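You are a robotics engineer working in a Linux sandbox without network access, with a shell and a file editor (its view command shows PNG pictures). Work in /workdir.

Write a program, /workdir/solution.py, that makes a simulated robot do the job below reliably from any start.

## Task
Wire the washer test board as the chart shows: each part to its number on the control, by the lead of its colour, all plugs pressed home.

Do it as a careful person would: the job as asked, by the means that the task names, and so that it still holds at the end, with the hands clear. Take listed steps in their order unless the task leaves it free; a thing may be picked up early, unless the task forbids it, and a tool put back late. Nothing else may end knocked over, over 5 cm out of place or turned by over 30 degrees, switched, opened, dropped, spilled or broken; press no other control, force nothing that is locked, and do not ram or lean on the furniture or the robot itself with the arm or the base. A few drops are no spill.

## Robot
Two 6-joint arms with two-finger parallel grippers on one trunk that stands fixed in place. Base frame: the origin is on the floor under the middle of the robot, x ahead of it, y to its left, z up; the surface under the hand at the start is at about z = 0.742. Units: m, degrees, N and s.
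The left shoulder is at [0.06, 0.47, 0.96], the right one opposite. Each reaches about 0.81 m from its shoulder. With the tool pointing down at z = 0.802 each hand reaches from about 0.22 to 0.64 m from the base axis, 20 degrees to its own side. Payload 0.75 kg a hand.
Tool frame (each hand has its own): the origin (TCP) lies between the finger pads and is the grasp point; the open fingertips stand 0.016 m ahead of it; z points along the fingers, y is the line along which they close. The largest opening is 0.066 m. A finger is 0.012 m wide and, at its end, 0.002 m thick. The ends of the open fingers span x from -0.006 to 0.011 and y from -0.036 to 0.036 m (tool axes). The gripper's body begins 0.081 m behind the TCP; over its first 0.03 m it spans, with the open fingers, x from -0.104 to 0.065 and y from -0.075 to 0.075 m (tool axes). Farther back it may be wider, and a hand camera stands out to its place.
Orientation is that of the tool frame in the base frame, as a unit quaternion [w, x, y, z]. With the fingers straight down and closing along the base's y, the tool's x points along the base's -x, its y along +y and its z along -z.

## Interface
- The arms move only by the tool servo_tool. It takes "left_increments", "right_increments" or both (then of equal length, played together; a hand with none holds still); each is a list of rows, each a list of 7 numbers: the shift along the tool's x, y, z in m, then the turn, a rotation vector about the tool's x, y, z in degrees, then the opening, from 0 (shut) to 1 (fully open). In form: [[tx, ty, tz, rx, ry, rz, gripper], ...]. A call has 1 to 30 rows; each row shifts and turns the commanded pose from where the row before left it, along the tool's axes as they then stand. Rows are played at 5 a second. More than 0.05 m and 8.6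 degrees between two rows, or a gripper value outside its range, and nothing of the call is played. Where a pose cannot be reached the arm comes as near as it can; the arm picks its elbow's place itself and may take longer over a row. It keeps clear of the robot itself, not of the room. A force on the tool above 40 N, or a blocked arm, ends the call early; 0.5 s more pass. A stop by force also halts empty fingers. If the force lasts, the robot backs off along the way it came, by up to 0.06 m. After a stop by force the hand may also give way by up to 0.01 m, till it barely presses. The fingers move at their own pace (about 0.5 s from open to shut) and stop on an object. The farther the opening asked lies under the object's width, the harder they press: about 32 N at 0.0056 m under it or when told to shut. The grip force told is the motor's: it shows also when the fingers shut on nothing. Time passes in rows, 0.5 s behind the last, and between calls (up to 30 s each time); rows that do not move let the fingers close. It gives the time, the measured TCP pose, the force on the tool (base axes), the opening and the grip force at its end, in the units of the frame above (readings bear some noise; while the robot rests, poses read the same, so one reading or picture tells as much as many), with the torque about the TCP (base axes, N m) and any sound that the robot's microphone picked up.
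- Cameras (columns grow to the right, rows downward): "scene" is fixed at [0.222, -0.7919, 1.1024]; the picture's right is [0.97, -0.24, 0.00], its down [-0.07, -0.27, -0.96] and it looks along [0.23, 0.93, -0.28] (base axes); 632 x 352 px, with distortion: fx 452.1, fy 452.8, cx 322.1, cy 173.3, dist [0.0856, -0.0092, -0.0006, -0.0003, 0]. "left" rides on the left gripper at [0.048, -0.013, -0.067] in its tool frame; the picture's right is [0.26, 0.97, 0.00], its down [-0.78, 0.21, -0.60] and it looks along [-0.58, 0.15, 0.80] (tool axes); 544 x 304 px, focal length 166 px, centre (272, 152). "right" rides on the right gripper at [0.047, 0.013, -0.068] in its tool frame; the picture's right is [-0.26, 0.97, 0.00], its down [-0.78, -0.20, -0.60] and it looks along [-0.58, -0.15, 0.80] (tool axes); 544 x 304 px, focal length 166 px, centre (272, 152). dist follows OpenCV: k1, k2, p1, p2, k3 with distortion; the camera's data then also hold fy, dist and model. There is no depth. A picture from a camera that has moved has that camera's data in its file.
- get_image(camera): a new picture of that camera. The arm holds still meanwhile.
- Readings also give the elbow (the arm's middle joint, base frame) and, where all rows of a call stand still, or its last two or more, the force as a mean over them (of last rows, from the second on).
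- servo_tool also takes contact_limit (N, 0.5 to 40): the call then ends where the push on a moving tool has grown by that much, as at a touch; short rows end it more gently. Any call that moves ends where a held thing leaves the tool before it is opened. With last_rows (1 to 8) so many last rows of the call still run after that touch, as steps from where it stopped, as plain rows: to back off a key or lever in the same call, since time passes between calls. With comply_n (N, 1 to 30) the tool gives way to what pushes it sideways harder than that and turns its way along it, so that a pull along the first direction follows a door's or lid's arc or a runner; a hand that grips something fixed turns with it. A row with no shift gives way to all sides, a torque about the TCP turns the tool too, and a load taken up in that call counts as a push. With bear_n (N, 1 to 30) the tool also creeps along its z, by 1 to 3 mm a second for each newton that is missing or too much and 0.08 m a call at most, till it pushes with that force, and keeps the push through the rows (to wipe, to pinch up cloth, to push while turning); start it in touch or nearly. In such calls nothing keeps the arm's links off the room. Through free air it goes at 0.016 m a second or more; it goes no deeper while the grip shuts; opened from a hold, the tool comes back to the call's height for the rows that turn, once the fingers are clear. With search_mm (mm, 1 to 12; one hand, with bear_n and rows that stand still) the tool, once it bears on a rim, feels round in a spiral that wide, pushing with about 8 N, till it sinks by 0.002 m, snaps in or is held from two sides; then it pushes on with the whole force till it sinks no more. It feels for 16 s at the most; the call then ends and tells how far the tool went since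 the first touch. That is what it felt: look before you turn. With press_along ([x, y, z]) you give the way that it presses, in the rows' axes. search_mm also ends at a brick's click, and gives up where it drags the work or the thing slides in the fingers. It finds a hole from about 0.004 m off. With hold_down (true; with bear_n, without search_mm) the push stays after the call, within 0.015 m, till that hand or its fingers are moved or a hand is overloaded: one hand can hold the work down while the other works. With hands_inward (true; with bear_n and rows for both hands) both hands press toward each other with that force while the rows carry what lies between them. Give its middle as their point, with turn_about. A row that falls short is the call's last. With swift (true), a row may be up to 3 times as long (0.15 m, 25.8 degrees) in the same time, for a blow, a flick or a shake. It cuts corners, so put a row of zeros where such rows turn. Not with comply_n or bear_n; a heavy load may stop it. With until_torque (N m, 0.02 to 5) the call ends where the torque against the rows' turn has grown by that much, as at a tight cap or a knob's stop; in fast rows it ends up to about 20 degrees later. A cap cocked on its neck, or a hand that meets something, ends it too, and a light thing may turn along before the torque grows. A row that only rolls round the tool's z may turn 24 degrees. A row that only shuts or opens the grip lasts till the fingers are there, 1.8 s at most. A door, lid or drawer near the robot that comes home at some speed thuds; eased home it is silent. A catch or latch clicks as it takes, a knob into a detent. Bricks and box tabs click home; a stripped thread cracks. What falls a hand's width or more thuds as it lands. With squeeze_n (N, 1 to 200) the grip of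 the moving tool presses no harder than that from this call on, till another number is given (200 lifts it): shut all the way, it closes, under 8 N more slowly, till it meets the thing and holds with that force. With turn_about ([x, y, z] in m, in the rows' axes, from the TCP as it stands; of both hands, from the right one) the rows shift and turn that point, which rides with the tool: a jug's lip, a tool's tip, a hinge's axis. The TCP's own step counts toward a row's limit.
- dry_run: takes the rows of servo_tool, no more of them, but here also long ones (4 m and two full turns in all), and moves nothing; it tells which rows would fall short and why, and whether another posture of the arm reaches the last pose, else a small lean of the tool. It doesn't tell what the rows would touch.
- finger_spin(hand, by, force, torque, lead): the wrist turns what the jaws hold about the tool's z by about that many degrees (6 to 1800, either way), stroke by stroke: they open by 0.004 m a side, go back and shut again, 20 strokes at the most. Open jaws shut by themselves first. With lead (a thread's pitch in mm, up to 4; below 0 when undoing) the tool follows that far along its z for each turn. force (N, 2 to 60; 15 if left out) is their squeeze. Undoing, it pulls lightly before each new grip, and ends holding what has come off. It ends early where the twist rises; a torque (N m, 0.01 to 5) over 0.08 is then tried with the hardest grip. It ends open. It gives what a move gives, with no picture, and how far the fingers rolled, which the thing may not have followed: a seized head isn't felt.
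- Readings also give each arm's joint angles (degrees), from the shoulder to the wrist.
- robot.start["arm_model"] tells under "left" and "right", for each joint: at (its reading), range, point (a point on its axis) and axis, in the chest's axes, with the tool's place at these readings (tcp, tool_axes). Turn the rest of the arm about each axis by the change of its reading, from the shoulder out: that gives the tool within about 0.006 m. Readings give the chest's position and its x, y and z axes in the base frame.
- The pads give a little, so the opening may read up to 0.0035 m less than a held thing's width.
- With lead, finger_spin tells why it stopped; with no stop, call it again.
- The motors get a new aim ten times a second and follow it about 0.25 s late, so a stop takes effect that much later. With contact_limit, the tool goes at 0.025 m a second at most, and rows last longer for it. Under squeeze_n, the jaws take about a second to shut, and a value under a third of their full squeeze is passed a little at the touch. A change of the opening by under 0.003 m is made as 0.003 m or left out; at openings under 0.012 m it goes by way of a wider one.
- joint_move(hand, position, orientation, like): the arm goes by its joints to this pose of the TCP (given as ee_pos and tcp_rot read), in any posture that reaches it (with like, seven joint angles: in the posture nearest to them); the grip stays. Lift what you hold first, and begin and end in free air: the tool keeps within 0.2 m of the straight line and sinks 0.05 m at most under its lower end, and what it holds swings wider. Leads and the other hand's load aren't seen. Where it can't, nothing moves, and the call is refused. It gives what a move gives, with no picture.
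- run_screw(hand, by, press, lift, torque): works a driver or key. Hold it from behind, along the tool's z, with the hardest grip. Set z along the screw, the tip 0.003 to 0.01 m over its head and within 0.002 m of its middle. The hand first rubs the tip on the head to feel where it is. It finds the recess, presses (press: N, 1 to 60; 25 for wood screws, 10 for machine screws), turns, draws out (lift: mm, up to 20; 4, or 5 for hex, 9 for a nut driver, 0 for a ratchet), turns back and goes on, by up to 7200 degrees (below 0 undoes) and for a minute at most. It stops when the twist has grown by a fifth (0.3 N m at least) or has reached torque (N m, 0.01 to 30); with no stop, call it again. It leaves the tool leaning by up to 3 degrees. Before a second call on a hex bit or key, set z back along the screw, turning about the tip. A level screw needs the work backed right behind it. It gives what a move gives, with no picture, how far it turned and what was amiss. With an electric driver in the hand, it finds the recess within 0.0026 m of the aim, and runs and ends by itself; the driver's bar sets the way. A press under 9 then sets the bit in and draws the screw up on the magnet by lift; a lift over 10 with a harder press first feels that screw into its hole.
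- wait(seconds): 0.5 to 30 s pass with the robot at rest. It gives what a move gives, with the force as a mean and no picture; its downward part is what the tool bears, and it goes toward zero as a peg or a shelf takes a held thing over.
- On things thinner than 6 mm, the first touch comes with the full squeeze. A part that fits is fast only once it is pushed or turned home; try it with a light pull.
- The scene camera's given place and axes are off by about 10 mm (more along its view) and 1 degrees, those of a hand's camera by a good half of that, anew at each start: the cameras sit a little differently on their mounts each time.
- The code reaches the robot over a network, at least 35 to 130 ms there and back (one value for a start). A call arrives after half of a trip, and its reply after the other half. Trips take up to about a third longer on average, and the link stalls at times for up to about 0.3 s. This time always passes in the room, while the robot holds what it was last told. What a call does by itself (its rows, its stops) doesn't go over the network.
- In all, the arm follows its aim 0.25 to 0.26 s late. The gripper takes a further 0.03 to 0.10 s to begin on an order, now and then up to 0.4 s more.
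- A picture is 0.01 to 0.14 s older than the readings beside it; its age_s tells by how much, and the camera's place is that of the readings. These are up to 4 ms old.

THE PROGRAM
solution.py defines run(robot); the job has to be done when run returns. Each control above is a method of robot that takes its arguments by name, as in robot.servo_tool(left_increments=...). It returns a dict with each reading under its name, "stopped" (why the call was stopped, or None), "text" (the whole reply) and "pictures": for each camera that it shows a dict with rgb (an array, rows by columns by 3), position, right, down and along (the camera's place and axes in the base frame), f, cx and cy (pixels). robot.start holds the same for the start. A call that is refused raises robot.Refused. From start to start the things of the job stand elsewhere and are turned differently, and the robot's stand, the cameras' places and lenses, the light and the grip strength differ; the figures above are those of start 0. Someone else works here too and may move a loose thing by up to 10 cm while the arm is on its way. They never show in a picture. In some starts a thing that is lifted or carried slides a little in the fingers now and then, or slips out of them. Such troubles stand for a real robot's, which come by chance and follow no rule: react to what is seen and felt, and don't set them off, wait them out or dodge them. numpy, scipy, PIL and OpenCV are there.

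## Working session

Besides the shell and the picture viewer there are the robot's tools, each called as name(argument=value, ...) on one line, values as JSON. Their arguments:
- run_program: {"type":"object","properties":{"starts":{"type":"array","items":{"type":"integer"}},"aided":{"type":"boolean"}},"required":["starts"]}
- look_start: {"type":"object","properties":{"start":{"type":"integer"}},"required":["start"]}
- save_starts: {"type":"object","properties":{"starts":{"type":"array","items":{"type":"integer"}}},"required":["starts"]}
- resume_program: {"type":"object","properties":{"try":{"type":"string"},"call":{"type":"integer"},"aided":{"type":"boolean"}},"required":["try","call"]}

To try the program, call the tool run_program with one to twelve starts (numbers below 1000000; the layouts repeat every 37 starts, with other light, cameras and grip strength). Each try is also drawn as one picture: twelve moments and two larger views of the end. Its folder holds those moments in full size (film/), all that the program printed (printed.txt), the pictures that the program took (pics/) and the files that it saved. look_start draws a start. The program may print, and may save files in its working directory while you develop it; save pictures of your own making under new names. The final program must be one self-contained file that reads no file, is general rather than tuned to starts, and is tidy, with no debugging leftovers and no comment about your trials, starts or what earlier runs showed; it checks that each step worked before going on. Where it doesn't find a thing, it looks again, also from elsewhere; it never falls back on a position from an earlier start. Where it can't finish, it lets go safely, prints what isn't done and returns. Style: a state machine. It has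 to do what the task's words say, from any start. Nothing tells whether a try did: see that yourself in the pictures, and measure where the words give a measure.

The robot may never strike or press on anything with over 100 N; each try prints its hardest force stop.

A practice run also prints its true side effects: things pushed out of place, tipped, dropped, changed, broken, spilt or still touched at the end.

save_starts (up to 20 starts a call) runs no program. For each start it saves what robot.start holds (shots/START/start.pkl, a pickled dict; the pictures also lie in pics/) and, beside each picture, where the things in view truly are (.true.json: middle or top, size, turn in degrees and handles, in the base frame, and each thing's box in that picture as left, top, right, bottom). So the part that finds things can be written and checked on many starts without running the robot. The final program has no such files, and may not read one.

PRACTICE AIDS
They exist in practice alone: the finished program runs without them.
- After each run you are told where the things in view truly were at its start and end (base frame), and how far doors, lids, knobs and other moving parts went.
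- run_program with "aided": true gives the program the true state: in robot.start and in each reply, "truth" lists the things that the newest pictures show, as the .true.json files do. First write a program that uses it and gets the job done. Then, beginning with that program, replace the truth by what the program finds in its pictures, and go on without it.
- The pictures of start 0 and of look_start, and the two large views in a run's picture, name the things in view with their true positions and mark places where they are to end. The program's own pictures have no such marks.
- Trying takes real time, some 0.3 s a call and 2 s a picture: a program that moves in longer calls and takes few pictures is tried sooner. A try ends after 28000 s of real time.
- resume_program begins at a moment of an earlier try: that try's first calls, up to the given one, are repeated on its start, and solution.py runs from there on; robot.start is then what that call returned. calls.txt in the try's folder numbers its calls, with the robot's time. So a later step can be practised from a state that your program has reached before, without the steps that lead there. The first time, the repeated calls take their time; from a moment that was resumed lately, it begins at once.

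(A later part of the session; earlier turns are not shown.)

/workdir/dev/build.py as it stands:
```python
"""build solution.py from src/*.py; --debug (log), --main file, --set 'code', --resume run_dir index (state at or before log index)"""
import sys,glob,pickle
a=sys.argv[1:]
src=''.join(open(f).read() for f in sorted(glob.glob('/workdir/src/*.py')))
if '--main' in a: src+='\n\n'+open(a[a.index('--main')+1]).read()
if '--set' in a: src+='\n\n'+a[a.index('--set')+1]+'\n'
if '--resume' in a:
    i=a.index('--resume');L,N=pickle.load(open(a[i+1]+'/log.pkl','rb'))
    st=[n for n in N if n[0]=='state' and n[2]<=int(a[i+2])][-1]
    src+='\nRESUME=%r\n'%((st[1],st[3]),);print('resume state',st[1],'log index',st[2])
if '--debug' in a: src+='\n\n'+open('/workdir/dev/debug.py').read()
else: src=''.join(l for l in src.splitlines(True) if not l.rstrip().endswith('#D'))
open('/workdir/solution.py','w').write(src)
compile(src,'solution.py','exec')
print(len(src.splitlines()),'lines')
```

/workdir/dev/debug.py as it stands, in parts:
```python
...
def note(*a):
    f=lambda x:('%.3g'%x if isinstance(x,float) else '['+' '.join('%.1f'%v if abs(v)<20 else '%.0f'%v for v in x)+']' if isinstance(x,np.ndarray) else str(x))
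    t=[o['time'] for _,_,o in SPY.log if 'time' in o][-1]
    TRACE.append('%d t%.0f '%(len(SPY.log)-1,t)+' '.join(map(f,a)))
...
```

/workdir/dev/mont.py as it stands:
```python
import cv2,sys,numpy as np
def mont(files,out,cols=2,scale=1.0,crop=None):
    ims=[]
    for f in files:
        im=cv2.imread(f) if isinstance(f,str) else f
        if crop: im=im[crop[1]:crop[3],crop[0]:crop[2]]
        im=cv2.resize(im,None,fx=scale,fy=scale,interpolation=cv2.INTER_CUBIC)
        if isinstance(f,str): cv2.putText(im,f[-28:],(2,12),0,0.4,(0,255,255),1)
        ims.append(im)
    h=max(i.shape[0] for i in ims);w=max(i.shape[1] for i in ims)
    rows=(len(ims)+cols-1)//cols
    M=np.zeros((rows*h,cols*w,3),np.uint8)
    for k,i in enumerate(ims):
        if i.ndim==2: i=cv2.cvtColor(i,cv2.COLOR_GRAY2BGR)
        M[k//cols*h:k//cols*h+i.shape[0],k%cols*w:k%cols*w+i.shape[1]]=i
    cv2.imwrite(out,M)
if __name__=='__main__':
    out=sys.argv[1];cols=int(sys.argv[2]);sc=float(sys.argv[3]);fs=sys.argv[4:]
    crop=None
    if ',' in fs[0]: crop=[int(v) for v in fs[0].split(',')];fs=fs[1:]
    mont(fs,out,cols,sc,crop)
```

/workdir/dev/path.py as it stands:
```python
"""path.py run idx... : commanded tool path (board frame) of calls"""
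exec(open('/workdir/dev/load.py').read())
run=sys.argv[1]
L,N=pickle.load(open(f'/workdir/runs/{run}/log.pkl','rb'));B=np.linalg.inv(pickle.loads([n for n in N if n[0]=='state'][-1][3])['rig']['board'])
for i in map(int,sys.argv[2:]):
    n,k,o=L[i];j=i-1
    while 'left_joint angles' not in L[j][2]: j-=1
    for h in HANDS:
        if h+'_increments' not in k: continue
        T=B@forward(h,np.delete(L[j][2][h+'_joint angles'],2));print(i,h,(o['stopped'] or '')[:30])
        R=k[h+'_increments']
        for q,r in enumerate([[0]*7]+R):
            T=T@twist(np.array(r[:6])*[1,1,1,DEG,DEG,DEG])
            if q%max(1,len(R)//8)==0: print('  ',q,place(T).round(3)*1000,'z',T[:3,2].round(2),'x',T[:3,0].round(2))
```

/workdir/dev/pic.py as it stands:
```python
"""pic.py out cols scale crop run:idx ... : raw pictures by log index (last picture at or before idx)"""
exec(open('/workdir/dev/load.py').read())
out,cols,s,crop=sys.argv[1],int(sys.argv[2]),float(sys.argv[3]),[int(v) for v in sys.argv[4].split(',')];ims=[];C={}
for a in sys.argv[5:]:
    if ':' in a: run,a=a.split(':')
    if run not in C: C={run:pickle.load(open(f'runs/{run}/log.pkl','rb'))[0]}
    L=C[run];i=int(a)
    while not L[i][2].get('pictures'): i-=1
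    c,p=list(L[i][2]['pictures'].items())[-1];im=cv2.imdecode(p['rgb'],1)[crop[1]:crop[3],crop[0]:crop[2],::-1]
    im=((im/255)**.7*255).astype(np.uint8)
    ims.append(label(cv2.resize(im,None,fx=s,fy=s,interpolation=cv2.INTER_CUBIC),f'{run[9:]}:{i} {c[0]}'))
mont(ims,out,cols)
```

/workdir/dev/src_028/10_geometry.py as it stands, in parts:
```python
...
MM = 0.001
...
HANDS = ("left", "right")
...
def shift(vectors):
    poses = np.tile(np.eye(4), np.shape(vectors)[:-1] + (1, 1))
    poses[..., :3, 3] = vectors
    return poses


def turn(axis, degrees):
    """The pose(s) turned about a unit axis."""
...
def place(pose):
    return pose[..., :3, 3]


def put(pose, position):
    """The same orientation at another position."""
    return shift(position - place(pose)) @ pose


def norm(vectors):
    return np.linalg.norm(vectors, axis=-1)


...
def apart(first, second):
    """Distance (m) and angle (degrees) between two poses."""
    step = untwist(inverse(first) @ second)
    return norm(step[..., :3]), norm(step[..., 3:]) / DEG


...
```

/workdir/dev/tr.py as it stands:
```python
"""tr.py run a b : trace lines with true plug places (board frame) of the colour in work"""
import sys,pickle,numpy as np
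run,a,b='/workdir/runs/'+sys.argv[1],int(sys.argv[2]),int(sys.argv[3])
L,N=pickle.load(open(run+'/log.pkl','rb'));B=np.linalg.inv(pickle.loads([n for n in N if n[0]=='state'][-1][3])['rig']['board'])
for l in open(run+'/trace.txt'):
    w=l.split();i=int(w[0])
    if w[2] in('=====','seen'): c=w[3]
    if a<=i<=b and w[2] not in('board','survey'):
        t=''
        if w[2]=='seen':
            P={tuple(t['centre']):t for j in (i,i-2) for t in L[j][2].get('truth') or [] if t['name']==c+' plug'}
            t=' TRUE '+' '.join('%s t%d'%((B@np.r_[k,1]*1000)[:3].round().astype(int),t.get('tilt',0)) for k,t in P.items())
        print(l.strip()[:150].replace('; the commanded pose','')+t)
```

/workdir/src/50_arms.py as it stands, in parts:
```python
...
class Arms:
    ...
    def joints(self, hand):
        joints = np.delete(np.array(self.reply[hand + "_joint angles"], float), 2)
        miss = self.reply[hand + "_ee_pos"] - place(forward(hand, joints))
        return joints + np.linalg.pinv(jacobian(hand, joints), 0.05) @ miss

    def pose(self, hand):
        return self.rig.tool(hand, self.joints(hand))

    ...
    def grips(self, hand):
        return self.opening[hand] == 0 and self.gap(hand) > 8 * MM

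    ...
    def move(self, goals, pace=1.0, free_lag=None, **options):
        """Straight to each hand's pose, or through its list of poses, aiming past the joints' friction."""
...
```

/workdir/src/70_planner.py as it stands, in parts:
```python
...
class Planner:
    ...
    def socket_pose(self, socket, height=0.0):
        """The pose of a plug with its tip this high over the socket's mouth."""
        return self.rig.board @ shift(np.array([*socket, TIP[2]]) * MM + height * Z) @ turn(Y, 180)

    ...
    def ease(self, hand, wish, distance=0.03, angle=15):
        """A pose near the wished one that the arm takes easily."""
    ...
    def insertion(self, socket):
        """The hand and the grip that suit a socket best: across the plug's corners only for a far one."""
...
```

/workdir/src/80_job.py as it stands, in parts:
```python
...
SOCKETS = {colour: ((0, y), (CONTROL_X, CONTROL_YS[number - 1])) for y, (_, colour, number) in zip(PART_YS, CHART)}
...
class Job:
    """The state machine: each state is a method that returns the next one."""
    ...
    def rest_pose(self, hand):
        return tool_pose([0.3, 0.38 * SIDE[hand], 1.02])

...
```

View /workdir/view/a.png

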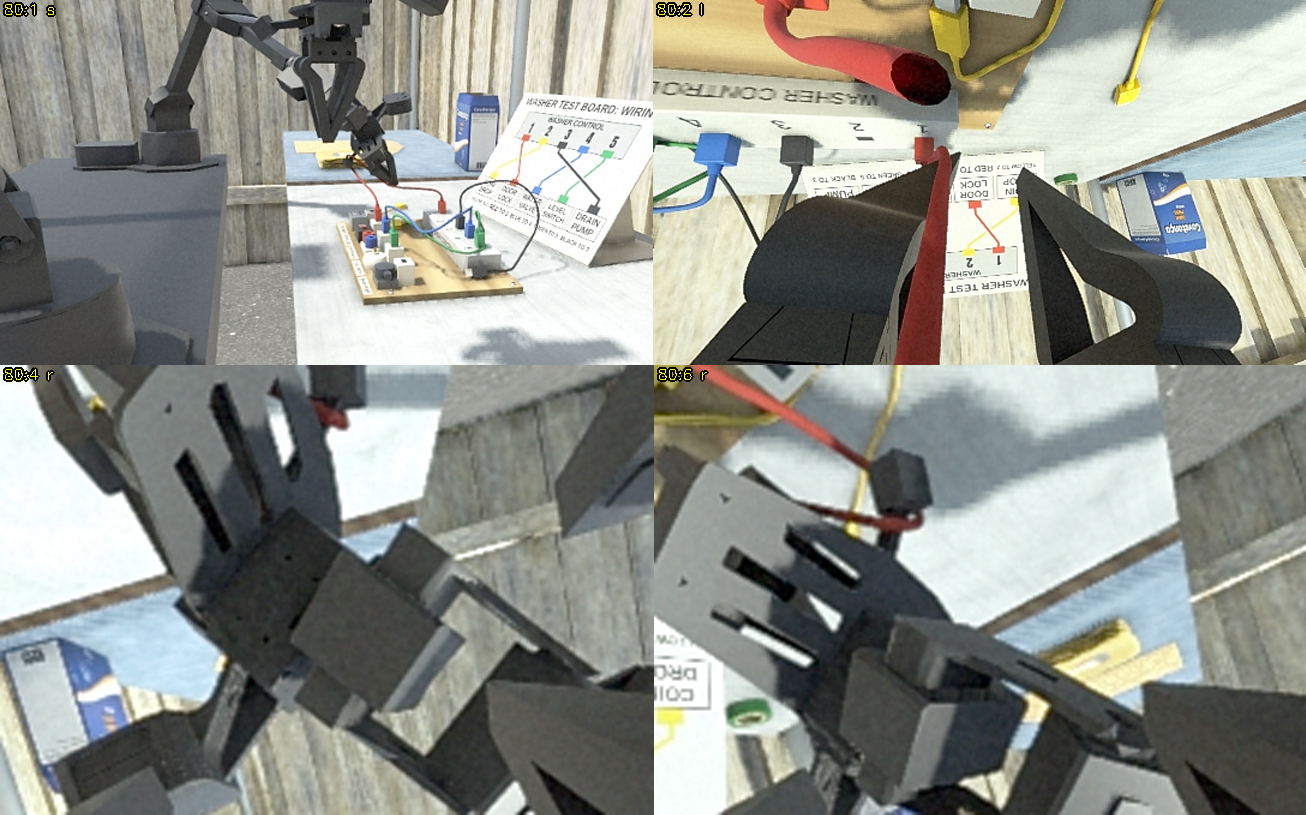

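```bash
cd /workdir && cat > dev/escmain.py <<'E'
def _esc(s):
    a=s.arms
    hand=min(HANDS,key=lambda h:-apart(a.pose(h),s.rest_pose(h))[0])
    for h in HANDS: a.aim[h]=a.joints(h)
    low=s.plan.socket_pose(SOCK,0.005)@s.plan.insertion(SOCK)[1]
    if not a.grips(hand): a.opening[hand]=GAP
    for x,y,yaw,tilt in DODGES:
        p=put(turn(Z,yaw)@low@turn(Y,-tilt),place(low)+s.rig.board[:3,:3]@[x,y,0.04])
        try:
            a.move({hand:[low]+[s.plan.ease(hand,p,0.01,10) for p in (p,shift(0.13*Z)@p)]},0.5,contact_limit=20);note('free',x,y,yaw,tilt);break
        except Mishap: note('held',x,y,yaw,tilt,place(a.pose(hand)-low)/MM)
Job.find=Job.recover=Job.choose=Job.check=_esc;Job.report=lambda s:None
E
python3 dev/build.py --debug --main dev/escmain.py --set 'SOCK=(134.7,52);GAP=0.032;DODGES=[(0,0,0,0),(0.04,0,0,30),(0,.07,0,0),(0,-.07,0,0),(0,0,-50,0),(0,0,50,0)]' --resume runs/033_start80 716
```

```text
resume state recover log index 716
1609 lines
```

resume_program(try="033_start80", call=716, aided=true)

```text
start 80: the program ran to its end; ended at 1185 s after 2 calls; force stops 1, the hardest at 49 N; side effects: none; picture: runs/040_start80/film.png
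truly, at the start (base frame, m): yellow lead middle [0.657, 0.336, 0.745]; yellow plug middle [0.623, 0.236, 0.748], turned 174.0 degrees; yellow plug middle [0.671, 0.231, 0.748], turned 174.0 degrees; red lead middle [0.314, -0.378, 0.745]; red plug middle [0.334, -0.274, 0.748], turned -24.0 degrees; red plug middle [0.377, -0.293, 0.748], turned -24.0 degrees; blue lead middle [0.514, 0.386, 0.745]; blue plug middle [0.464, 0.292, 0.748], turned 165.0 degrees; blue plug middle [0.511, 0.28, 0.748], turned 165.0 degrees; green lead middle [0.539, -0.375, 0.745]; green plug middle [0.566, -0.272, 0.748], turned -28.0 degrees; green plug middle [0.608, -0.295, 0.748], turned -28.0 degrees; black lead middle [0.493, 0.31, 0.75]; black plug middle [0.477, 0.208, 0.748], turned -177.0 degrees; black plug middle [0.525, 0.21, 0.748], turned -177.0 degrees
truly, at the end (base frame, m): yellow lead middle [0.488, 0.184, 0.753]; yellow plug middle [0.498, 0.097, 0.764], turned 98.0 degrees; yellow plug middle [0.566, 0.285, 0.748], turned -56.0 degrees; red lead middle [0.522, 0.006, 0.836]; red plug middle [0.589, 0.068, 0.8], turned 86.0 degrees; red plug middle [0.453, 0.047, 0.801], turned -94.0 degrees; blue lead middle [0.498, -0.116, 0.841]; blue plug middle [0.448, -0.026, 0.8], turned -94.0 degrees; blue plug middle [0.578, -0.086, 0.8], turned -94.0 degrees; green lead middle [0.534, -0.129, 0.813]; green plug middle [0.442, -0.097, 0.801], turned 86.0 degrees; green plug middle [0.573, -0.137, 0.801], turned 86.0 degrees; black lead middle [0.628, -0.114, 0.831]; black plug middle [0.554, -0.179, 0.765], turned -86.0 degrees; black plug middle [0.583, -0.034, 0.8], turned -94.0 degrees; wiring chart middle [0.836, 0.064, 0.875], turned -84.0 degrees
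real 44 s, cpu 0 s, pics 0
```

```bash
cd /workdir && grep -v STOP runs/040_start80/trace.txt | cut -c1-200
```

```text
1 t1171 held 0 0 0 0 [6.3 19.2 116]
2 t1185 free 0.04 0 0 30
```

```bash
cd /workdir && python3 dev/tr.py 033_start91 487 670 | grep -v "pressed\|held" | cut -c1-200; python3 dev/path.py 033_start91 557 558
```

```text
487 t799 ===== red (0, 72) left
493 t806 seen red [-50 -211 -36 75] [-19.0 -213 -31 70] [-48 -209 -38 34] [-19.3 -213 -32 33] [-18.8 -214 -29 68] TRUE [ -54 -210  -35] t77 [ -23 -212  -30] t60
495 t814 pick right 0.753 1.88 [-18.7 -212 -32] [-49 9.0 -29] [8.5 97 -7.5]
497 t816 pick right 0.783 2.18 [-18.4 -212 -32] [-49 10.9 -28] [12.8 97 -11.2]
501 t820 shut right 17 [13.4 -0.3 13.8] -97.5 15
503 t822 meet 1.64 [-77 -34 459] [-0.2 1.0 0.1] 0.0603 [27 -0.9 87 80 69 0.3] [77 23 68 -109 47 12.9]
507 t831 ===== red (0, 72) left
513 t838 seen red [-50 -209 -35 75] [-77 -197 -31 77] [-72 -194 -27 49] [-48 -204 -38 44] [-51 -199 -41 24] TRUE [ -55 -207  -35] t77 [ -81 -195  -30] t56
515 t842 pick right 0.795 1.62 [-50 -209 -34] [54 -6.1 -16.8] [-9.2 -105 -7.0]
517 t844 pick right 0.8 1.35 [-51 -210 -34] [-54 3.0 -18.5] [138 -12.0 106]
527 t854 shut right 17 [-6.6 2.1 15.5] 105 9.5
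529 t855 meet 2.33 [-71 -15.5 462] [-0.5 0.7 0.5] 0.0625 [28 5.2 95 110 78 26] [45 31 59 103 64 33]
538 t876 shut left 23 [6.6 -1.2 14.2] 30.1 0.203
545 t886 shut left 21.4 [6.7 0.9 15.8] 29.9 -0.16
554 t894 shut left 17 [7.3 0.8 17.5] 29.9 -0.0338
560 t902 STOP stopped in row 8 (left hand): the force on the tool passed its limit at 40 N (the readings are from after the stop) 
560 t902 MISHAP carry stopped in row 8 (left hand): the force on the tool passed its limit at 40 N (the readings are from after the stop); the command
560 t902 meet 2 [-1.0 174 138] [0.7 -0.7 0.1] 0.203 [21 38 90 80 75 4.8] [43 49 55 61 51 -23] [22 37 91 80 72 4.8]
569 t917 shut right 10.9 [-4.2 0.3 17.7] 135 89.8
578 t925 shut left 17 [5.3 0.7 14.9] 30 -0.0202
589 t942 hover [0.5 -0.7 -4.1 0.2 -0.2 0.0] [60 46 71 -40 48 71]
600 t967 seat (0, 72) 0.724 0.777
602 t969 ===== red (134.7, 104) left
614 t983 seen red [-35 42 9.7 44] [3.0 21 -24 40] TRUE [-5 74 14] t2 [ 12 -78  41] t88
626 t995 seen red [-36 22 3.3 38] [-31 20 4.3 35] [28 38 -24 25] [45 60 -29 27] [6.7 39 -31 26] TRUE [-5 74 14] t2 [ 12 -78  41] t88
632 t1002 seen red [-16.9 28 4.8 56] [-21 26 8.8 42] [-16.3 30 13.5 39] [-17.3 27 3.5 46] [-18.6 24 8.7 38] TRUE [-5 74 14] t2 [ 12 -78  41] t88
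639 t1013 seen red [30 -79 7.5 40] [35 -80 -7.4 43] [-26 11.5 1.1 24] [-30 11.6 3.1 33] [39 -78 -21 44] TRUE [-5 74 14] t2 [ 12 -78  41] t88
645 t1020 seen red [-27 27 -12.1 24] [-25 22 -8.2 25] [-31 8.9 2.1 39] [17.8 -66 7.3 37] [-27 5.9 3.1 39] TRUE [-5 74 14] t2 [ 12 -78  41] t88
651 t1028 seen red [12.2 -76 7.8 31] [0.1 -53 -18.1 32] [2.4 -54 -13.7 34] [-36 30 -27 38] [14.1 -64 4.5 32] TRUE [-5 74 14] t2 [ 12 -78  41] t88
666 t1049 pick left 0.254 1.47 [-17.1 25 2.7] [-0.6 -39 42] [-76 -83 -58]
666 t1049 ===== red (134.7, 104) left
```

View /workdir/runs/033_start91/film.png

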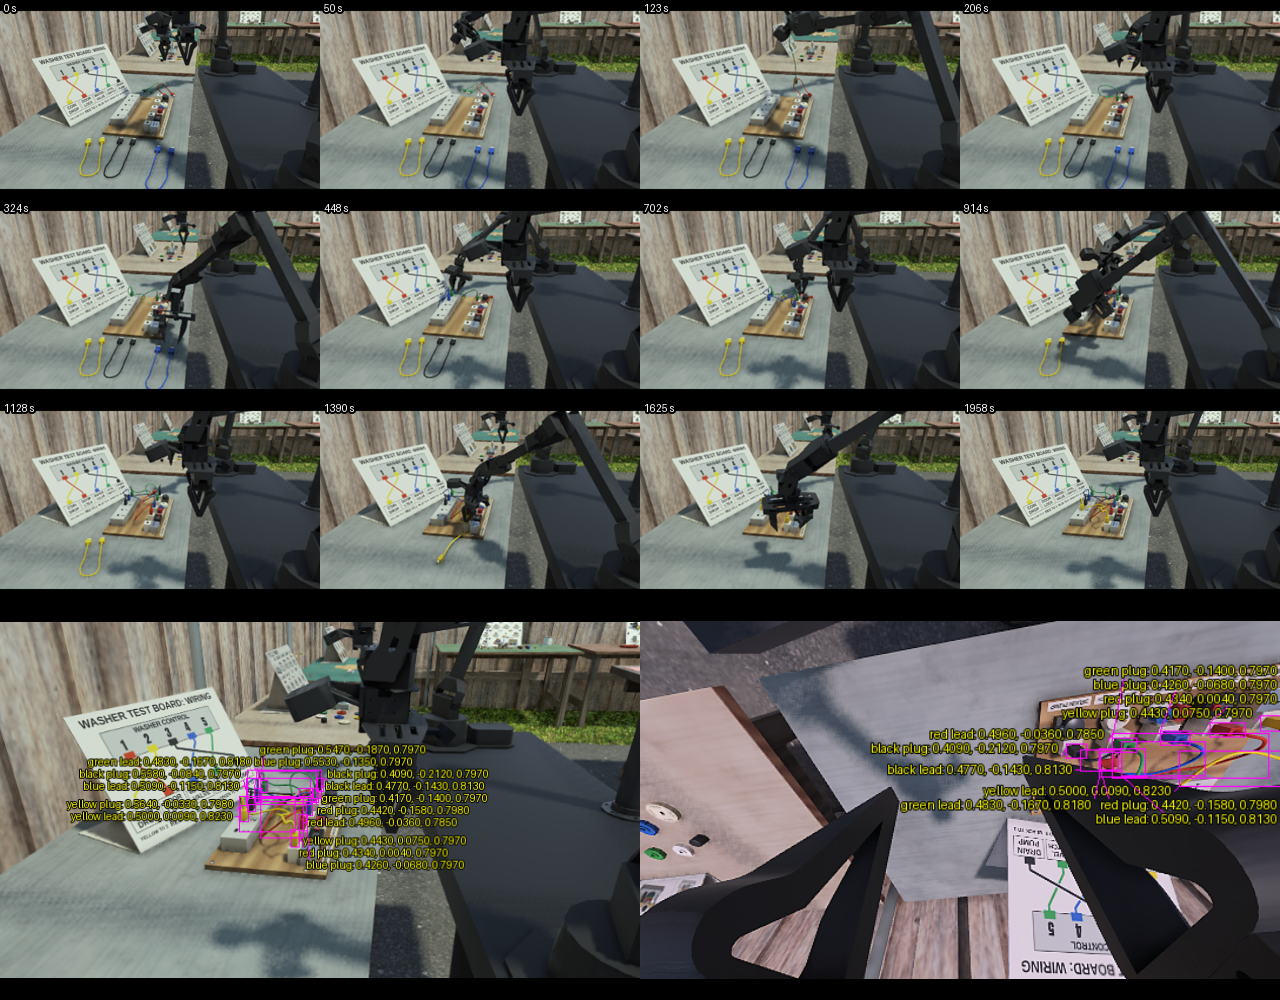

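```bash
cd /workdir && python3 dev/path.py 033_start91 559 560 | cut -c1-100; cat > dev/truth.py <<'E'
"""truth.py run colour a b : true places (board frame) per call"""
exec(open('/workdir/dev/load.py').read())
run,c=sys.argv[1:3]
L,N=pickle.load(open(f'/workdir/runs/{run}/log.pkl','rb'));B=np.linalg.inv(pickle.loads([n for n in N if n[0]=='state'][-1][3])['rig']['board']);last=None
for i in range(int(sys.argv[3]),int(sys.argv[4])+1):
    n,k,o=L[i];s=' '.join('%s%s'%(t['name'].split()[1][0],(B@np.r_[t['centre'],1]*1000)[:3].round().astype(int)) for t in o.get('truth') or [] if t['name'].startswith(c))
    if s!=last: print(i,n[:5],s)
    last=s
E
python3 dev/truth.py 033_start91 red 527 572;  python3 dev/pic.py view/a.png 3 0.8 0,0,544,304 033_start91:529 533 534 557 558 565
```

```text
559 right 
   0 [-52. -87. 451.] z [-0.29  0.92  0.28] x [-0.64 -0.4   0.65]
   2 [ -39. -129.  440.] z [-0.29  0.92  0.28] x [-0.65 -0.4   0.65]
   4 [ -48. -160.  410.] z [-0.27  0.96  0.02] x [-0.75 -0.23  0.62]
   6 [ -57. -187.  381.] z [-0.24  0.94 -0.24] x [-0.84 -0.07  0.54]
   8 [ -66. -215.  351.] z [-0.19  0.85 -0.49] x [-0.9   0.04  0.43]
   10 [ -76. -242.  321.] z [-0.15  0.69 -0.71] x [-0.95  0.1   0.3 ]
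   12 [ -86. -270.  291.] z [-0.12  0.49 -0.87] x [-0.98  0.08  0.18]
   14 [ -95. -296.  263.] z [-0.09  0.25 -0.96] x [-1.   -0.    0.09]
   16 [-102. -317.  241.] z [-0.06  0.05 -1.  ] x [-0.99 -0.11  0.06]
560 left stopped in row 8 (left hand): 
   0 [-66.  -8. 424.] z [-0.24 -0.93  0.28] x [-0.71  0.37  0.6 ]
   3 [-70.  -6. 481.] z [-0.22 -0.93  0.3 ] x [-0.71  0.37  0.61]
   6 [-68.  22. 503.] z [-0.17 -0.96  0.2 ] x [-0.78  0.26  0.56]
   9 [-60.  66. 487.] z [-0.09 -1.    0.01] x [-0.89  0.09  0.45]
   12 [-52. 110. 470.] z [ 0.   -0.98 -0.18] x [-0.95 -0.06  0.3 ]
   15 [-44. 155. 452.] z [ 0.11 -0.92 -0.36] x [-0.98 -0.17  0.12]
   18 [-36. 200. 435.] z [ 0.22 -0.82 -0.53] x [-0.97 -0.23 -0.06]
   21 [-27. 247. 417.] z [ 0.33 -0.67 -0.67] x [-0.94 -0.23 -0.23]
   24 [-19. 295. 398.] z [ 0.41 -0.48 -0.77] x [-0.91 -0.18 -0.37]
   27 [-10. 343. 380.] z [ 0.46 -0.27 -0.85] x [-0.89 -0.1  -0.45]
   30 [ -2. 390. 362.] z [ 0.47 -0.03 -0.88] x [-0.88  0.02 -0.47]
527 servo l[ -34 -113   -5] p[ -52 -207  -35] p[ -81 -195  -30]
528 servo l[ -32 -126   12] p[ -63 -229    6] p[ -80 -198   -4]
529 get_i l[ -32 -126   12] p[ -63 -229    6] p[ -80 -197   -6]
530 servo l[-29 -39 272] p[-71 -16 444] p[ 13 -90  96]
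531 servo l[-30 -37 274] p[-71 -13 446] p[ 12 -90  98]
532 servo l[-29 -37 275] p[-71 -13 447] p[ 13 -90  99]
538 servo l[-30 -36 274] p[-73 -12 446] p[ 12 -90  99]
539 servo l[-30 -36 274] p[-72 -12 446] p[ 12 -90  99]
541 get_i l[-30 -36 274] p[-72 -12 446]
554 servo l[-30 -36 274] p[-73 -12 446]
555 servo l[-28 -36 271] p[-72 -13 442]
560 servo l[-15 -25 272] p[-48 -13 444]
561 servo l[18 93 56] p[-15 164 143]
562 servo l[18 93 56] p[-15 165 143]
563 get_i l[18 93 56] p[-15 165 143] p[ 12 -78  41]
565 servo l[18 92 56] p[-15 165 143] p[ 12 -78  41]
567 servo l[18 92 55] p[-15 165 143] p[ 12 -78  41]
570 servo l[16 92 56] p[-14 164 143] p[ 12 -78  41]
```

View /workdir/view/a.png

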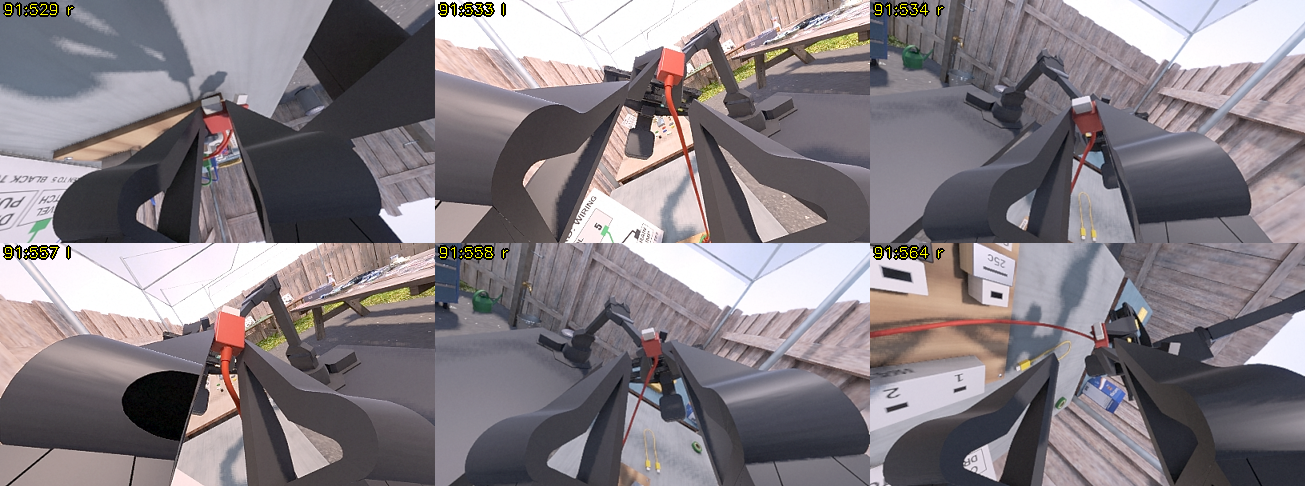

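```bash
cd /workdir && cat > dev/drags.py <<'E'
"""drags.py runglob: loose leads moved >40 mm while another colour is in work"""
exec(open('/workdir/dev/load.py').read())
import glob
for d in sorted(sum((glob.glob('/workdir/runs/'+g) for g in sys.argv[1:]),[])):
    L,N=pickle.load(open(d+'/log.pkl','rb'));S=[(n[2],n[1],pickle.loads(n[3])['job']) for n in N if n[0]=='state'];B=np.linalg.inv(pickle.loads([n for n in N if n[0]=='state'][-1][3])['rig']['board']);last={};o_=[]
    for i,(n,k,o) in enumerate(L):
        st=[s for s in S if s[0]<i]
        if not st: continue
        for t in o.get('truth') or []:
            w=t['name'].split()
            if w[1]!='lead': continue
            p=(B@np.r_[t['centre'],1]*1000)[:3];j=st[-1][2]
            if w[0] in last and w[0]!=j['colour'] and not set(SOCKETS[w[0]])<=j['seated']:
                if np.linalg.norm(p-last[w[0]])>40: o_.append('%d %s/%s moves %s>%s'%(i,st[-1][1],j['colour'],w[0],p.round().astype(int)));last[w[0]]=p
            else: last[w[0]]=p
    print(d[14:],' | '.join(o_))
E
python3 dev/drags.py '028_*' '029_*' '033_*' | cut -c1-400
```

```text
028_start37 
028_start38 
028_start39 
028_start41 
028_start70 
028_start72 392 meet/black moves blue>[ 10 265 -42]
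029_start43 
029_start47 
029_start54 65 meet/green moves red>[ -24 -143   60] | 85 carry/green moves red>[ -16 -110   18]
029_start57 
029_start59 901 meet/yellow moves black>[ 29  24 277] | 922 carry/yellow moves black>[ 53 406 224] | 925 carry/yellow moves black>[ 79 208 -21] | 964 meet/yellow moves black>[ 12 182  56] | 984 carry/yellow moves black>[ 77 146  43] | 988 insert/yellow moves black>[ 63 154   4] | 1633 find/green moves black>[-100 -246  126] | 1635 find/green moves black>[-101 -383  111] | 1637 find/green moves bla
029_start64 
029_start73 
033_start101 
033_start107 
033_start109 269 meet/blue moves black>[-65 288 -41] | 522 meet/red moves green>[  12 -135   66]
033_start75 
033_start80 185 meet/blue moves black>[ -9 304 -39]
033_start91 64 meet/green moves red>[   2 -146   39] | 103 carry/green moves red>[ -14 -121   11]
033_start94 
033_start96 
```

```bash
cd /workdir && python3 dev/tr.py 033_start96 47 158 | grep -v "pressed\|held" | cut -c1-220; python3 dev/truth.py 033_start96 green 54 104 | cut -c1-100; cat dev/shots.py
```

```text
47 t61 seen yellow [117 260 -40 81] [161 282 -40 81] [162 282 -40 48] [117 260 -40 49] [160 281 -39 35] TRUE [124 253 -38] t90 [168 275 -38] t90
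47 t61 seen red [-46 -285 -40 65] [-3.6 -307 -39 66] [-5.6 -308 -39 38] [-46 -284 -40 28] [-45 -283 -36 33] TRUE [ -48 -288  -38] t90 [  -6 -311  -38] t90
47 t61 seen blue [-60 270 -39 69] [-99 242 -39 75] [-61 272 -40 35] [-101 247 -39 34] [-103 247 -43 24] TRUE [-92 239 -38] t90 [-53 266 -38] t90
47 t61 seen green [155 -258 -40 69] [202 -270 -40 67] [157 -262 -43 37] [202 -270 -40 42] [198 -267 -38 27] TRUE [ 153 -264  -38] t90 [ 200 -277  -38] t90
47 t61 seen black [51 274 -40 75] [10.4 286 -40 76] [51 276 -36 37] [11.1 287 -41 34] [50 275 -34 33] TRUE [ 18 281 -38] t89 [ 57 269 -38] t88
47 t61 ===== green (0, -72) right
53 t97 seen green [202 -270 -40 72] [155 -259 -38 64] [201 -273 -38 37] [202 -272 -37 38] [155 -260 -39 38] TRUE [ 153 -264  -38] t90 [ 200 -277  -38] t90
55 t104 pick right 0.742 9.36 [202 -270 -39] [57 2.7 -1.7] [-13.1 -59 -23]
57 t105 pick right 0.749 9.52 [202 -269 -40] [57 2.5 -1.1] [-13.1 -59 -23]
63 t111 shut right 0 [4.3 -5.7 19.8] 60.3 25.4
65 t113 ===== green (0, -72) right
71 t122 seen green [217 -269 -40 68] [151 -257 -39 62] [217 -269 -41 36] [151 -258 -39 31] [152 -258 -38 33] TRUE [ 149 -263  -38] t90 [ 214 -276  -38] t90
73 t128 pick right 0.697 3.13 [152 -257 -40] [57 0.1 -0.1] [-9.8 -75 -12.8]
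75 t130 pick right 0.702 3.1 [152 -257 -40] [57 -0.3 -0.7] [-13.1 -74 -17.0]
85 t138 blocked [0.8 0.6 2.0]
86 t140 shut right 19 [5.2 -3.0 17.7] 74.8 20.2
88 t142 ===== green (0, -72) right
94 t150 seen green [217 -269 -40 68] [152 -258 -39 56] [216 -270 -39 38] [154 -261 -40 33] [151 -265 -32 22] TRUE [ 151 -263  -38] t90 [ 214 -276  -38] t90
96 t157 pick right 0.754 11.9 [217 -269 -40] [57 3.3 -1.5] [-13.1 -59 -23]
98 t159 pick right 0.758 12.4 [216 -269 -40] [57 2.6 -1.2] [-17.7 -66 -26]
102 t164 shut right 0 [4.1 -6.3 19.1] 67.5 30.2
104 t167 ===== green (134.7, -104) right
110 t174 seen green [235 -275 -41 71] [153 -258 -39 53] [234 -276 -39 48] [156 -256 -43 22] [235 -276 -39 54] TRUE [ 151 -263  -38] t90 [ 232 -283  -38] t90
112 t181 pick right 0.744 17.7 [235 -275 -41] [57 2.6 -0.2] [-18.3 -58 -32]
114 t183 pick right 0.779 17.6 [235 -276 -41] [57 2.8 -0.9] [-18.3 -58 -32]
123 t191 shut right 0 [1.6 -7.0 20] 59.7 35.1
125 t194 ===== green (134.7, -104) right
131 t202 seen green [260 -294 -40 70] [153 -257 -41 56] [154 -263 -42 33] [258 -298 -40 38] [153 -256 -33 37] TRUE [ 151 -263  -38] t90 [ 258 -302  -38] t90
131 t202 ===== green (134.7, -104) right
137 t208 seen green [258 -295 -37 51] [258 -295 -40 37] [153 -257 -39 57] [154 -258 -39 34] [259 -296 -40 28] TRUE [ 151 -263  -38] t90 [ 258 -302  -38] t90
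143 t214 seen green [152 -258 -39 64] [260 -294 -40 53] [151 -260 -39 34] [256 -296 -39 36] [154 -260 -42 19.5] TRUE [ 151 -263  -38] t90 [ 258 -302  -38] t90
145 t221 pick right 0.689 3.14 [153 -257 -40] [57 1.3 -0.3] [-9.8 -75 -12.8]
147 t223 pick right 0.703 3.15 [153 -257 -41] [57 0.3 0.5] [-9.8 -75 -12.8]
156 t231 shut right 18.9 [5.1 -2.4 17.4] 74.8 15.3
158 t233 ===== blue (0, 0) left
54 servo l[ 151 -370  -42] p[ 153 -264  -38] p[ 200 -277  -38]
59 servo l[ 151 -370  -42] p[ 153 -264  -38] p[ 202 -276  -38]
60 servo l[ 151 -370  -42] p[ 153 -264  -38] p[ 202 -277  -38]
63 servo l[ 155 -369  -42] p[ 153 -264  -38] p[ 214 -276  -38]
65 servo l[ 154 -369  -42] p[ 149 -263  -38] p[ 214 -276  -38]
86 servo l[ 155 -369  -42] p[ 151 -263  -38] p[ 214 -276  -38]
101 servo l[ 155 -369  -42] p[ 151 -263  -38] p[ 215 -276  -38]
102 servo l[ 158 -370  -42] p[ 151 -263  -38] p[ 232 -283  -38]
"""shots.py run out.png cols half scale idx... : crops round the plug estimate with outline"""
exec(open('/workdir/dev/load.py').read())
run,out,cols,half,s=sys.argv[1],sys.argv[2],int(sys.argv[3]),int(sys.argv[4]),int(sys.argv[5])
L,N=load_log(run)
pics={i:(c,p,last) for i,c,p,last,_ in log_pics(L)}
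want=sys.argv[6:]
ims=[]
for n in N:
    if n[0]!='shot': continue
    _,tag,i,T,vp=n
    if not any((w==tag) or (w.isdigit() and int(w)==i) or ('-' in w and int(w.split('-')[0])<=i<=int(w.split('-')[1])) for w in want): continue
    v=log_view(*pics[i]);im=canvas(v,s);draw(im,v,PLUG,T,s,(255,0,255),.6)
    c=v.project(place(T)[None])[0];x0=int(np.clip(c[0]-half,0,544-2*half));y0=int(np.clip(c[1]-half,0,304-2*half))
    ims.append(label(im[y0*s:(y0+2*half)*s,x0*s:(x0+2*half)*s].copy(),f'{i} {tag} {v.hand[0]}'))
while len(ims)%cols: ims.append(ims[0]*0)
cv2.imwrite(out,np.vstack([np.hstack(ims[k:k+cols]) for k in range(0,len(ims),cols)]))
```

```bash
cd /workdir && cat > dev/picks.py <<'E'
"""picks.py runglob: bad or leaned picks"""
import sys,glob,re
n=0
for d in sorted(sum((glob.glob('/workdir/runs/'+g) for g in sys.argv[1:]),[])):
    T=[l for l in open(d+'/trace.txt').read().splitlines() if len(l.split())>2]
    for i,l in enumerate(T):
        w=l.split()
        if w[2]=='pick' and T[i+1].split()[2]!='pick':
            n+=1;j=i+1+(T[i+1].split()[2]=='blocked');v=T[j].split()
            ok=v[2]=='shut' and 8<float(v[4])<18.4 and T[j+1].split()[2]=='held' and 'MISHAP' not in ''.join(T[j+1:j+5])
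            if not ok or 14<abs(float(v[-1]))<76:
                m=re.findall(r'\[[^]]*\]',l)
                print(d[14:17],d[23:],w[0],w[3][0],'s',w[4],'c',w[5],m[0],m[1],'B' if j>i+1 else '','OK ' if ok else 'BAD',' '.join(v[4:])[:40])
print(n)
E
python3 dev/picks.py '028_*' '029_*' '033_*'
```

```text
028 37 165 l s 0.772 c 0.342 [148 259 -39] [-57 1.0 1.3]  OK  16.8 [7.0 0.2 13.3] 75.1
028 37 324 l s 0.766 c 4.18 [92 216 -28] [31 -34 -34]  OK  10.9 [7.1 -0.6 14.8] 52.6
028 37 564 l s 0.567 c 5.45 [61 -131 -14.1] [34 -18.9 -42]  BAD 17.1 [4.9 0.5 15.0] 37.2
028 37 641 r s 0.812 c 0.257 [60 -163 -26] [-57 2.2 -7.7]  OK  16.8 [8.0 -0.3 12.2] 75
028 38 226 l s 0.717 c 0.376 [55 361 -37] [56 7.4 -8.9]  OK  17.4 [7.2 0.7 11.8] 75.3
028 38 345 l s 0.735 c 0.297 [31 362 -34] [1.2 -57 -6.4]  OK  10.8 [7.6 -0.6 11.8] 75.1
028 39 113 r s 0.774 c 0.419 [66 -301 -38] [57 -2.1 -2.4]  OK  17 [8.0 0.2 12.7] 75.1
028 39 214 l s 0.768 c 1.4 [144 221 -38] [57 1.5 -3.7]  OK  17 [6.3 1.1 12.9] 67.4
028 39 311 l s 0.797 c 0.36 [142 207 -36] [-57 -1.4 -7.1] B OK  16.6 [7.7 -3.4 21] 74.6
028 39 361 l s 0.743 c 0.439 [9.3 244 -39] [-57 -1.5 -1.8]  BAD 17 [13.8 -1.0 15.6] -105
028 39 533 r s 0.748 c 1.31 [165 -230 -35] [54 -0.3 -20.0]  OK  17 [8.2 1.1 12.3] 67.5
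028 41 57 r s 0.786 c 0.305 [139 -282 -40] [57 1.3 -0.5]  OK  17.1 [6.8 1.1 15.5] 74.9
028 41 108 r s 0.795 c 0.572 [66 -300 -39] [57 -3.6 -2.5]  OK  16.7 [7.3 0.1 12.8] 75
028 41 160 l s 0.791 c 4.54 [226 166 -38] [57 1.0 -0.7]  OK  17.9 [6.3 -0.7 12.6] 74.7
028 41 213 l s 0.748 c 0.382 [57 353 -39] [57 2.4 -5.3]  OK  17.1 [6.5 -0.5 12.6] 74.7
028 41 526 r s 0.725 c 1.28 [163 -208 -32] [50 -2.3 -28]  OK  16.7 [7.4 -0.4 13.4] 60
028 70 57 r s 0.713 c 0.285 [100 -289 -40] [-57 2.3 -0.8]  OK  16.9 [6.6 0.6 14.2] 75.1
028 70 312 l s 0.765 c 0.559 [6.1 242 -35] [53 -1.8 -22]  OK  16.9 [7.4 -0.4 11.7] 67.2
028 70 361 l s 0.705 c 0.111 [82 282 -41] [-57 -1.3 -0.7]  BAD 16.9 [-5.8 -0.5 17.8] 112
028 72 107 r s 0.736 c 0.152 [78 -306 -38] [57 -2.1 -4.1]  OK  17.1 [8.0 -0.1 12.4] 75
028 72 206 l s 0.717 c 0.439 [53 373 -35] [54 16.0 -12.3]  BAD 19.8 [8.1 0.9 11.5] 67.7
028 72 438 r s 0.677 c 0.788 [4.5 -252 -31] [-9.5 -52 -23]  OK  11 [7.2 1.0 12.0] 67.6
029 43 57 r s 0.744 c 0.37 [135 -239 -39] [57 1.4 -0.5]  OK  17.1 [6.0 0.7 13.6] 74.8
029 43 318 l s 0.717 c 0.184 [43 268 -33] [-54 -1.8 -19.6]  OK  16.7 [7.2 -0.3 11.2] 75
029 47 57 r s 0.796 c 0.254 [105 -272 -40] [57 0.3 -1.7]  OK  16.8 [7.6 -0.6 14.1] 75.1
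029 47 292 l s 0.761 c 0.379 [-4.6 225 -36] [-53 -1.5 -22]  OK  16.8 [6.8 0.8 10.8] 74.9
029 47 393 r s 0.799 c 0.914 [66 -324 -39] [57 -5.4 -1.9]  OK  16.8 [5.9 0.8 14.9] 67.6
029 47 490 r s 0.759 c 2 [128 -200 -29] [-32 -36 -31]  BAD in row 1 (right hand): the force on the 
029 47 509 r s 0.784 c 2.27 [128 -200 -29] [31 37 -31]  OK  10.7 [7.6 0.7 16.2] 60
029 54 110 r s 0.742 c 0.207 [3.0 -268 -39] [-57 1.5 -6.6]  OK  17 [7.5 1.0 13.2] 75.3
029 54 161 l s 0.827 c 1.22 [152 236 -38] [57 -0.4 -1.0]  OK  17 [7.4 0.7 12.8] 67.7
029 54 514 r s 0.667 c 0.284 [10.1 -242 -36] [-0.4 -57 -7.0]  OK  10.8 [8.4 1.5 10.8] 75.1
029 57 57 r s 0.809 c 0.112 [110 -290 -42] [57 0.9 -1.5]  OK  17 [6.9 -0.8 15.6] 75.1
029 57 219 l s 0.772 c 1.2 [191 209 -39] [57 -1.5 -1.0]  OK  17 [5.8 0.0 14.1] 67.4
029 57 319 l s 0.795 c 0.961 [-8.3 292 -32] [50 19.9 -20]  OK  17 [6.6 0.5 11.2] 67.3
029 59 57 r s 0.738 c 4.98 [155 -257 -42] [57 -0.0 -0.7] B BAD 19 [5.1 -2.4 18.7] 75
029 59 79 r s 0.763 c 10.2 [202 -269 -41] [57 1.4 -0.9]  BAD 0 [2.9 -3.4 20] 60
029 59 96 r s 0.731 c 3.72 [155 -257 -41] [57 3.2 -0.2]  OK  17.6 [6.5 -3.6 17.0] 75
029 59 871 r s 0.759 c 1.74 [59 -199 -36] [55 -17.3 -0.4] B BAD 22.8 [0.8 -0.4 12.7] -82.2
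029 59 954 l s 0.751 c 0.247 [-36 258 -38] [56 -12.1 -5.0]  OK  17.6 [8.4 -0.7 12.3] 75.2
029 59 1061 l s 0.77 c 1.15 [9.5 199 -31] [47 -2.6 -33]  OK  17.2 [6.7 -0.9 12.3] 75
029 59 1118 l s 0.759 c 1.01 [125 224 -39] [57 1.0 -9.2]  BAD 17.2 [-7.7 -0.8 14.6] 97.4
029 59 1316 l s 0.744 c 0.204 [-40 238 -30] [-27 -42 -28]  OK  11 [7.3 -0.4 10.2] 75.1
029 59 1370 r s 0.776 c 3.89 [56 -200 -37] [54 -19.6 0.1] B BAD 18.4 [2.1 0.7 14.4] -82.2
029 59 1642 r s 0.407 c 1.96 [-7.3 -222 -42] [57 -1.6 -0.1]  BAD (134.7, -104) right
029 64 163 r s 0.374 c 0.801 [17.5 -199 -22] [4.9 -35 -45]  BAD (134.7, -104) right
029 64 289 l s 0.675 c 0.365 [33 353 -35] [-0.3 -57 -6.6] B BAD 4.9 [-8.4 -2.6 18.5] 120
029 64 428 l s 0.797 c 0.697 [-22 204 -34] [-51 -0.3 -25] B OK  16.9 [8.9 -0.6 13.1] 75.4
029 64 519 l s 0.731 c 3.13 [116 118 11.9] [54 11.4 -15.6]  OK  16.9 [6.2 -0.3 14.3] 44.9
029 64 740 r s 0.752 c 0.331 [134 -204 -29] [-4.0 -50 -28]  OK  10.8 [7.7 -0.3 11.6] 67.5
029 73 57 r s 0.766 c 0.551 [163 -266 -40] [-57 -4.0 -0.7]  OK  16.9 [6.4 -0.7 14.5] 75
029 73 335 l s 0.785 c 0.855 [3.1 260 -30] [48 -4.7 -31]  OK  17.3 [6.6 -1.5 11.6] 67.6
029 73 449 r s 0.72 c 6.56 [158 -220 -40] [57 1.2 1.0]  BAD 18.4 [-6.9 2.6 15.2] 90.1
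029 73 513 l s 0.735 c 1.03 [-23 299 -39] [-57 0.2 0.7]  OK  16.9 [6.1 1.5 14.5] 67.4
029 73 572 l s 0.66 c 0.78 [-7.1 235 -37] [53 0.4 -22]  OK  16.9 [7.1 0.2 11.9] 60
033 101 168 r s 0.371 c 1.76 [24 -195 -24] [-0.7 -9.6 -56]  BAD (134.7, -104) right
033 101 644 l s 0.735 c 2.28 [143 238 -38] [57 -2.1 -0.8]  OK  17.1 [6.4 1.8 13.4] 82.5 -15.2
033 107 296 r s 0.786 c 8.75 [111 -201 -30] [27 -41 -29]  OK  11 [-7.1 -1.1 14.3] 97.4 60.2
033 107 529 r s 0.795 c 0.245 [-65 -249 -39] [57 -0.6 -0.2]  BAD 16.9 [14.6 -0.0 15.0] -105 -5.12
033 109 112 r s 0.691 c 1.87 [51 -288 -33] [-43 -32 -19.1]  BAD 18.6 [8.5 -0.3 11.1] 82.6 -14.9
033 109 131 r s 0.703 c 1.58 [51 -288 -33] [-45 -31 -18.6]  BAD 18.9 [7.9 -0.7 13.0] 75.3 -15.2
033 109 196 r s 0.676 c 1.87 [51 -288 -33] [-44 -32 -18.7]  BAD 18.4 [8.0 0.7 13.0] 82.4 -15.1
033 109 214 l s 0.715 c 0.349 [-82 298 -37] [57 -1.8 -2.9]  BAD in row 1 (left hand): the force on the t
033 109 230 l s 0.72 c 0.468 [-82 298 -37] [57 -1.4 -3.3]  BAD in row 1 (left hand): the force on the t
033 109 246 l s 0.745 c 0.26 [-82 298 -37] [-57 -0.1 -2.6]  BAD in row 1 (left hand): the force on the t
033 109 824 r s 0.524 c 12.3 [-34 -102 -12.1] [-14.0 -26 -49]  OK  11 [6.8 -1.0 24] 37.4 -55
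033 109 896 r s 0.772 c 11.7 [-11.9 -227 -31] [36 35 -28]  BAD 20 [7.3 -0.8 15.3] 67.4 -30
033 80 460 r s 0.539 c 10.7 [118 -149 -25] [-5.8 -57 -0.4]  BAD in row 2 (right hand): the force on the 
033 80 780 r s 0.477 c 18.1 [117 -146 -23] [-26 -51 -0.8]  BAD (0, -144) right
033 80 846 r s 0.623 c 18 [117 -146 -23] [-27 -51 -1.2]  BAD in row 2 (right hand): the force on the 
033 91 199 l s 0.775 c 0.0718 [-109 259 -37] [57 -1.3 -2.3]  BAD in row 2 (left hand): the force on the t
033 91 216 l s 0.795 c 0.202 [-61 258 -37] [57 -2.2 -3.3] B BAD in row 1 (left hand): the force on the t
033 91 497 r s 0.783 c 2.18 [-18.4 -212 -32] [-49 10.9 -28]  BAD 17 [13.4 -0.3 13.8] -97.5 15
033 91 666 l s 0.254 c 1.47 [-17.1 25 2.7] [-0.6 -39 42]  BAD (134.7, 104) left
033 91 730 l s 0.247 c 11.5 [-20 26 2.9] [24 -29 43]  BAD (134.7, 104) left
033 91 799 r s 0.37 c 6.87 [26 -80 16.4] [-24 -40 34]  BAD (0, 144) left
033 91 810 l s 0.844 c 1.27 [152 237 -38] [57 -2.0 -2.4] B BAD in row 1 (left hand): the force on the t
033 91 1040 l s 0.405 c 10.4 [-27 13.2 -1.8] [-34 -45 -13.4]  BAD (134.7, 104) left
033 91 1113 r s 0.542 c 1.52 [23 -83 22] [-39 -39 14.2]  BAD in row 2 (right hand): the force on the 
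033 91 1181 r s 0.506 c 2.11 [26 -83 19.0] [-38 -41 10.1]  BAD in row 2 (right hand): the force on the 
033 96 57 r s 0.749 c 9.52 [202 -269 -40] [57 2.5 -1.1]  BAD 0 [4.3 -5.7 19.8] 60.3 25.4
033 96 75 r s 0.702 c 3.1 [152 -257 -40] [57 -0.3 -0.7] B BAD 19 [5.2 -3.0 17.7] 74.8 20.2
033 96 98 r s 0.758 c 12.4 [216 -269 -40] [57 2.6 -1.2]  BAD 0 [4.1 -6.3 19.1] 67.5 30.2
033 96 114 r s 0.779 c 17.6 [235 -276 -41] [57 2.8 -0.9]  BAD 0 [1.6 -7.0 20] 59.7 35.1
033 96 147 r s 0.703 c 3.15 [153 -257 -41] [57 0.3 0.5]  BAD 18.9 [5.1 -2.4 17.4] 74.8 15.3
033 96 688 r s 0.683 c 3.45 [146 -257 -40] [57 1.0 -1.1] B BAD 18.9 [0.8 3.3 17.7] -67.5 15.1
033 96 841 r s 0.697 c 2.37 [140 -256 -40] [57 -1.3 -2.5] B OK  18.2 [6.8 -3.0 17.6] 67.2 15.3
256
```

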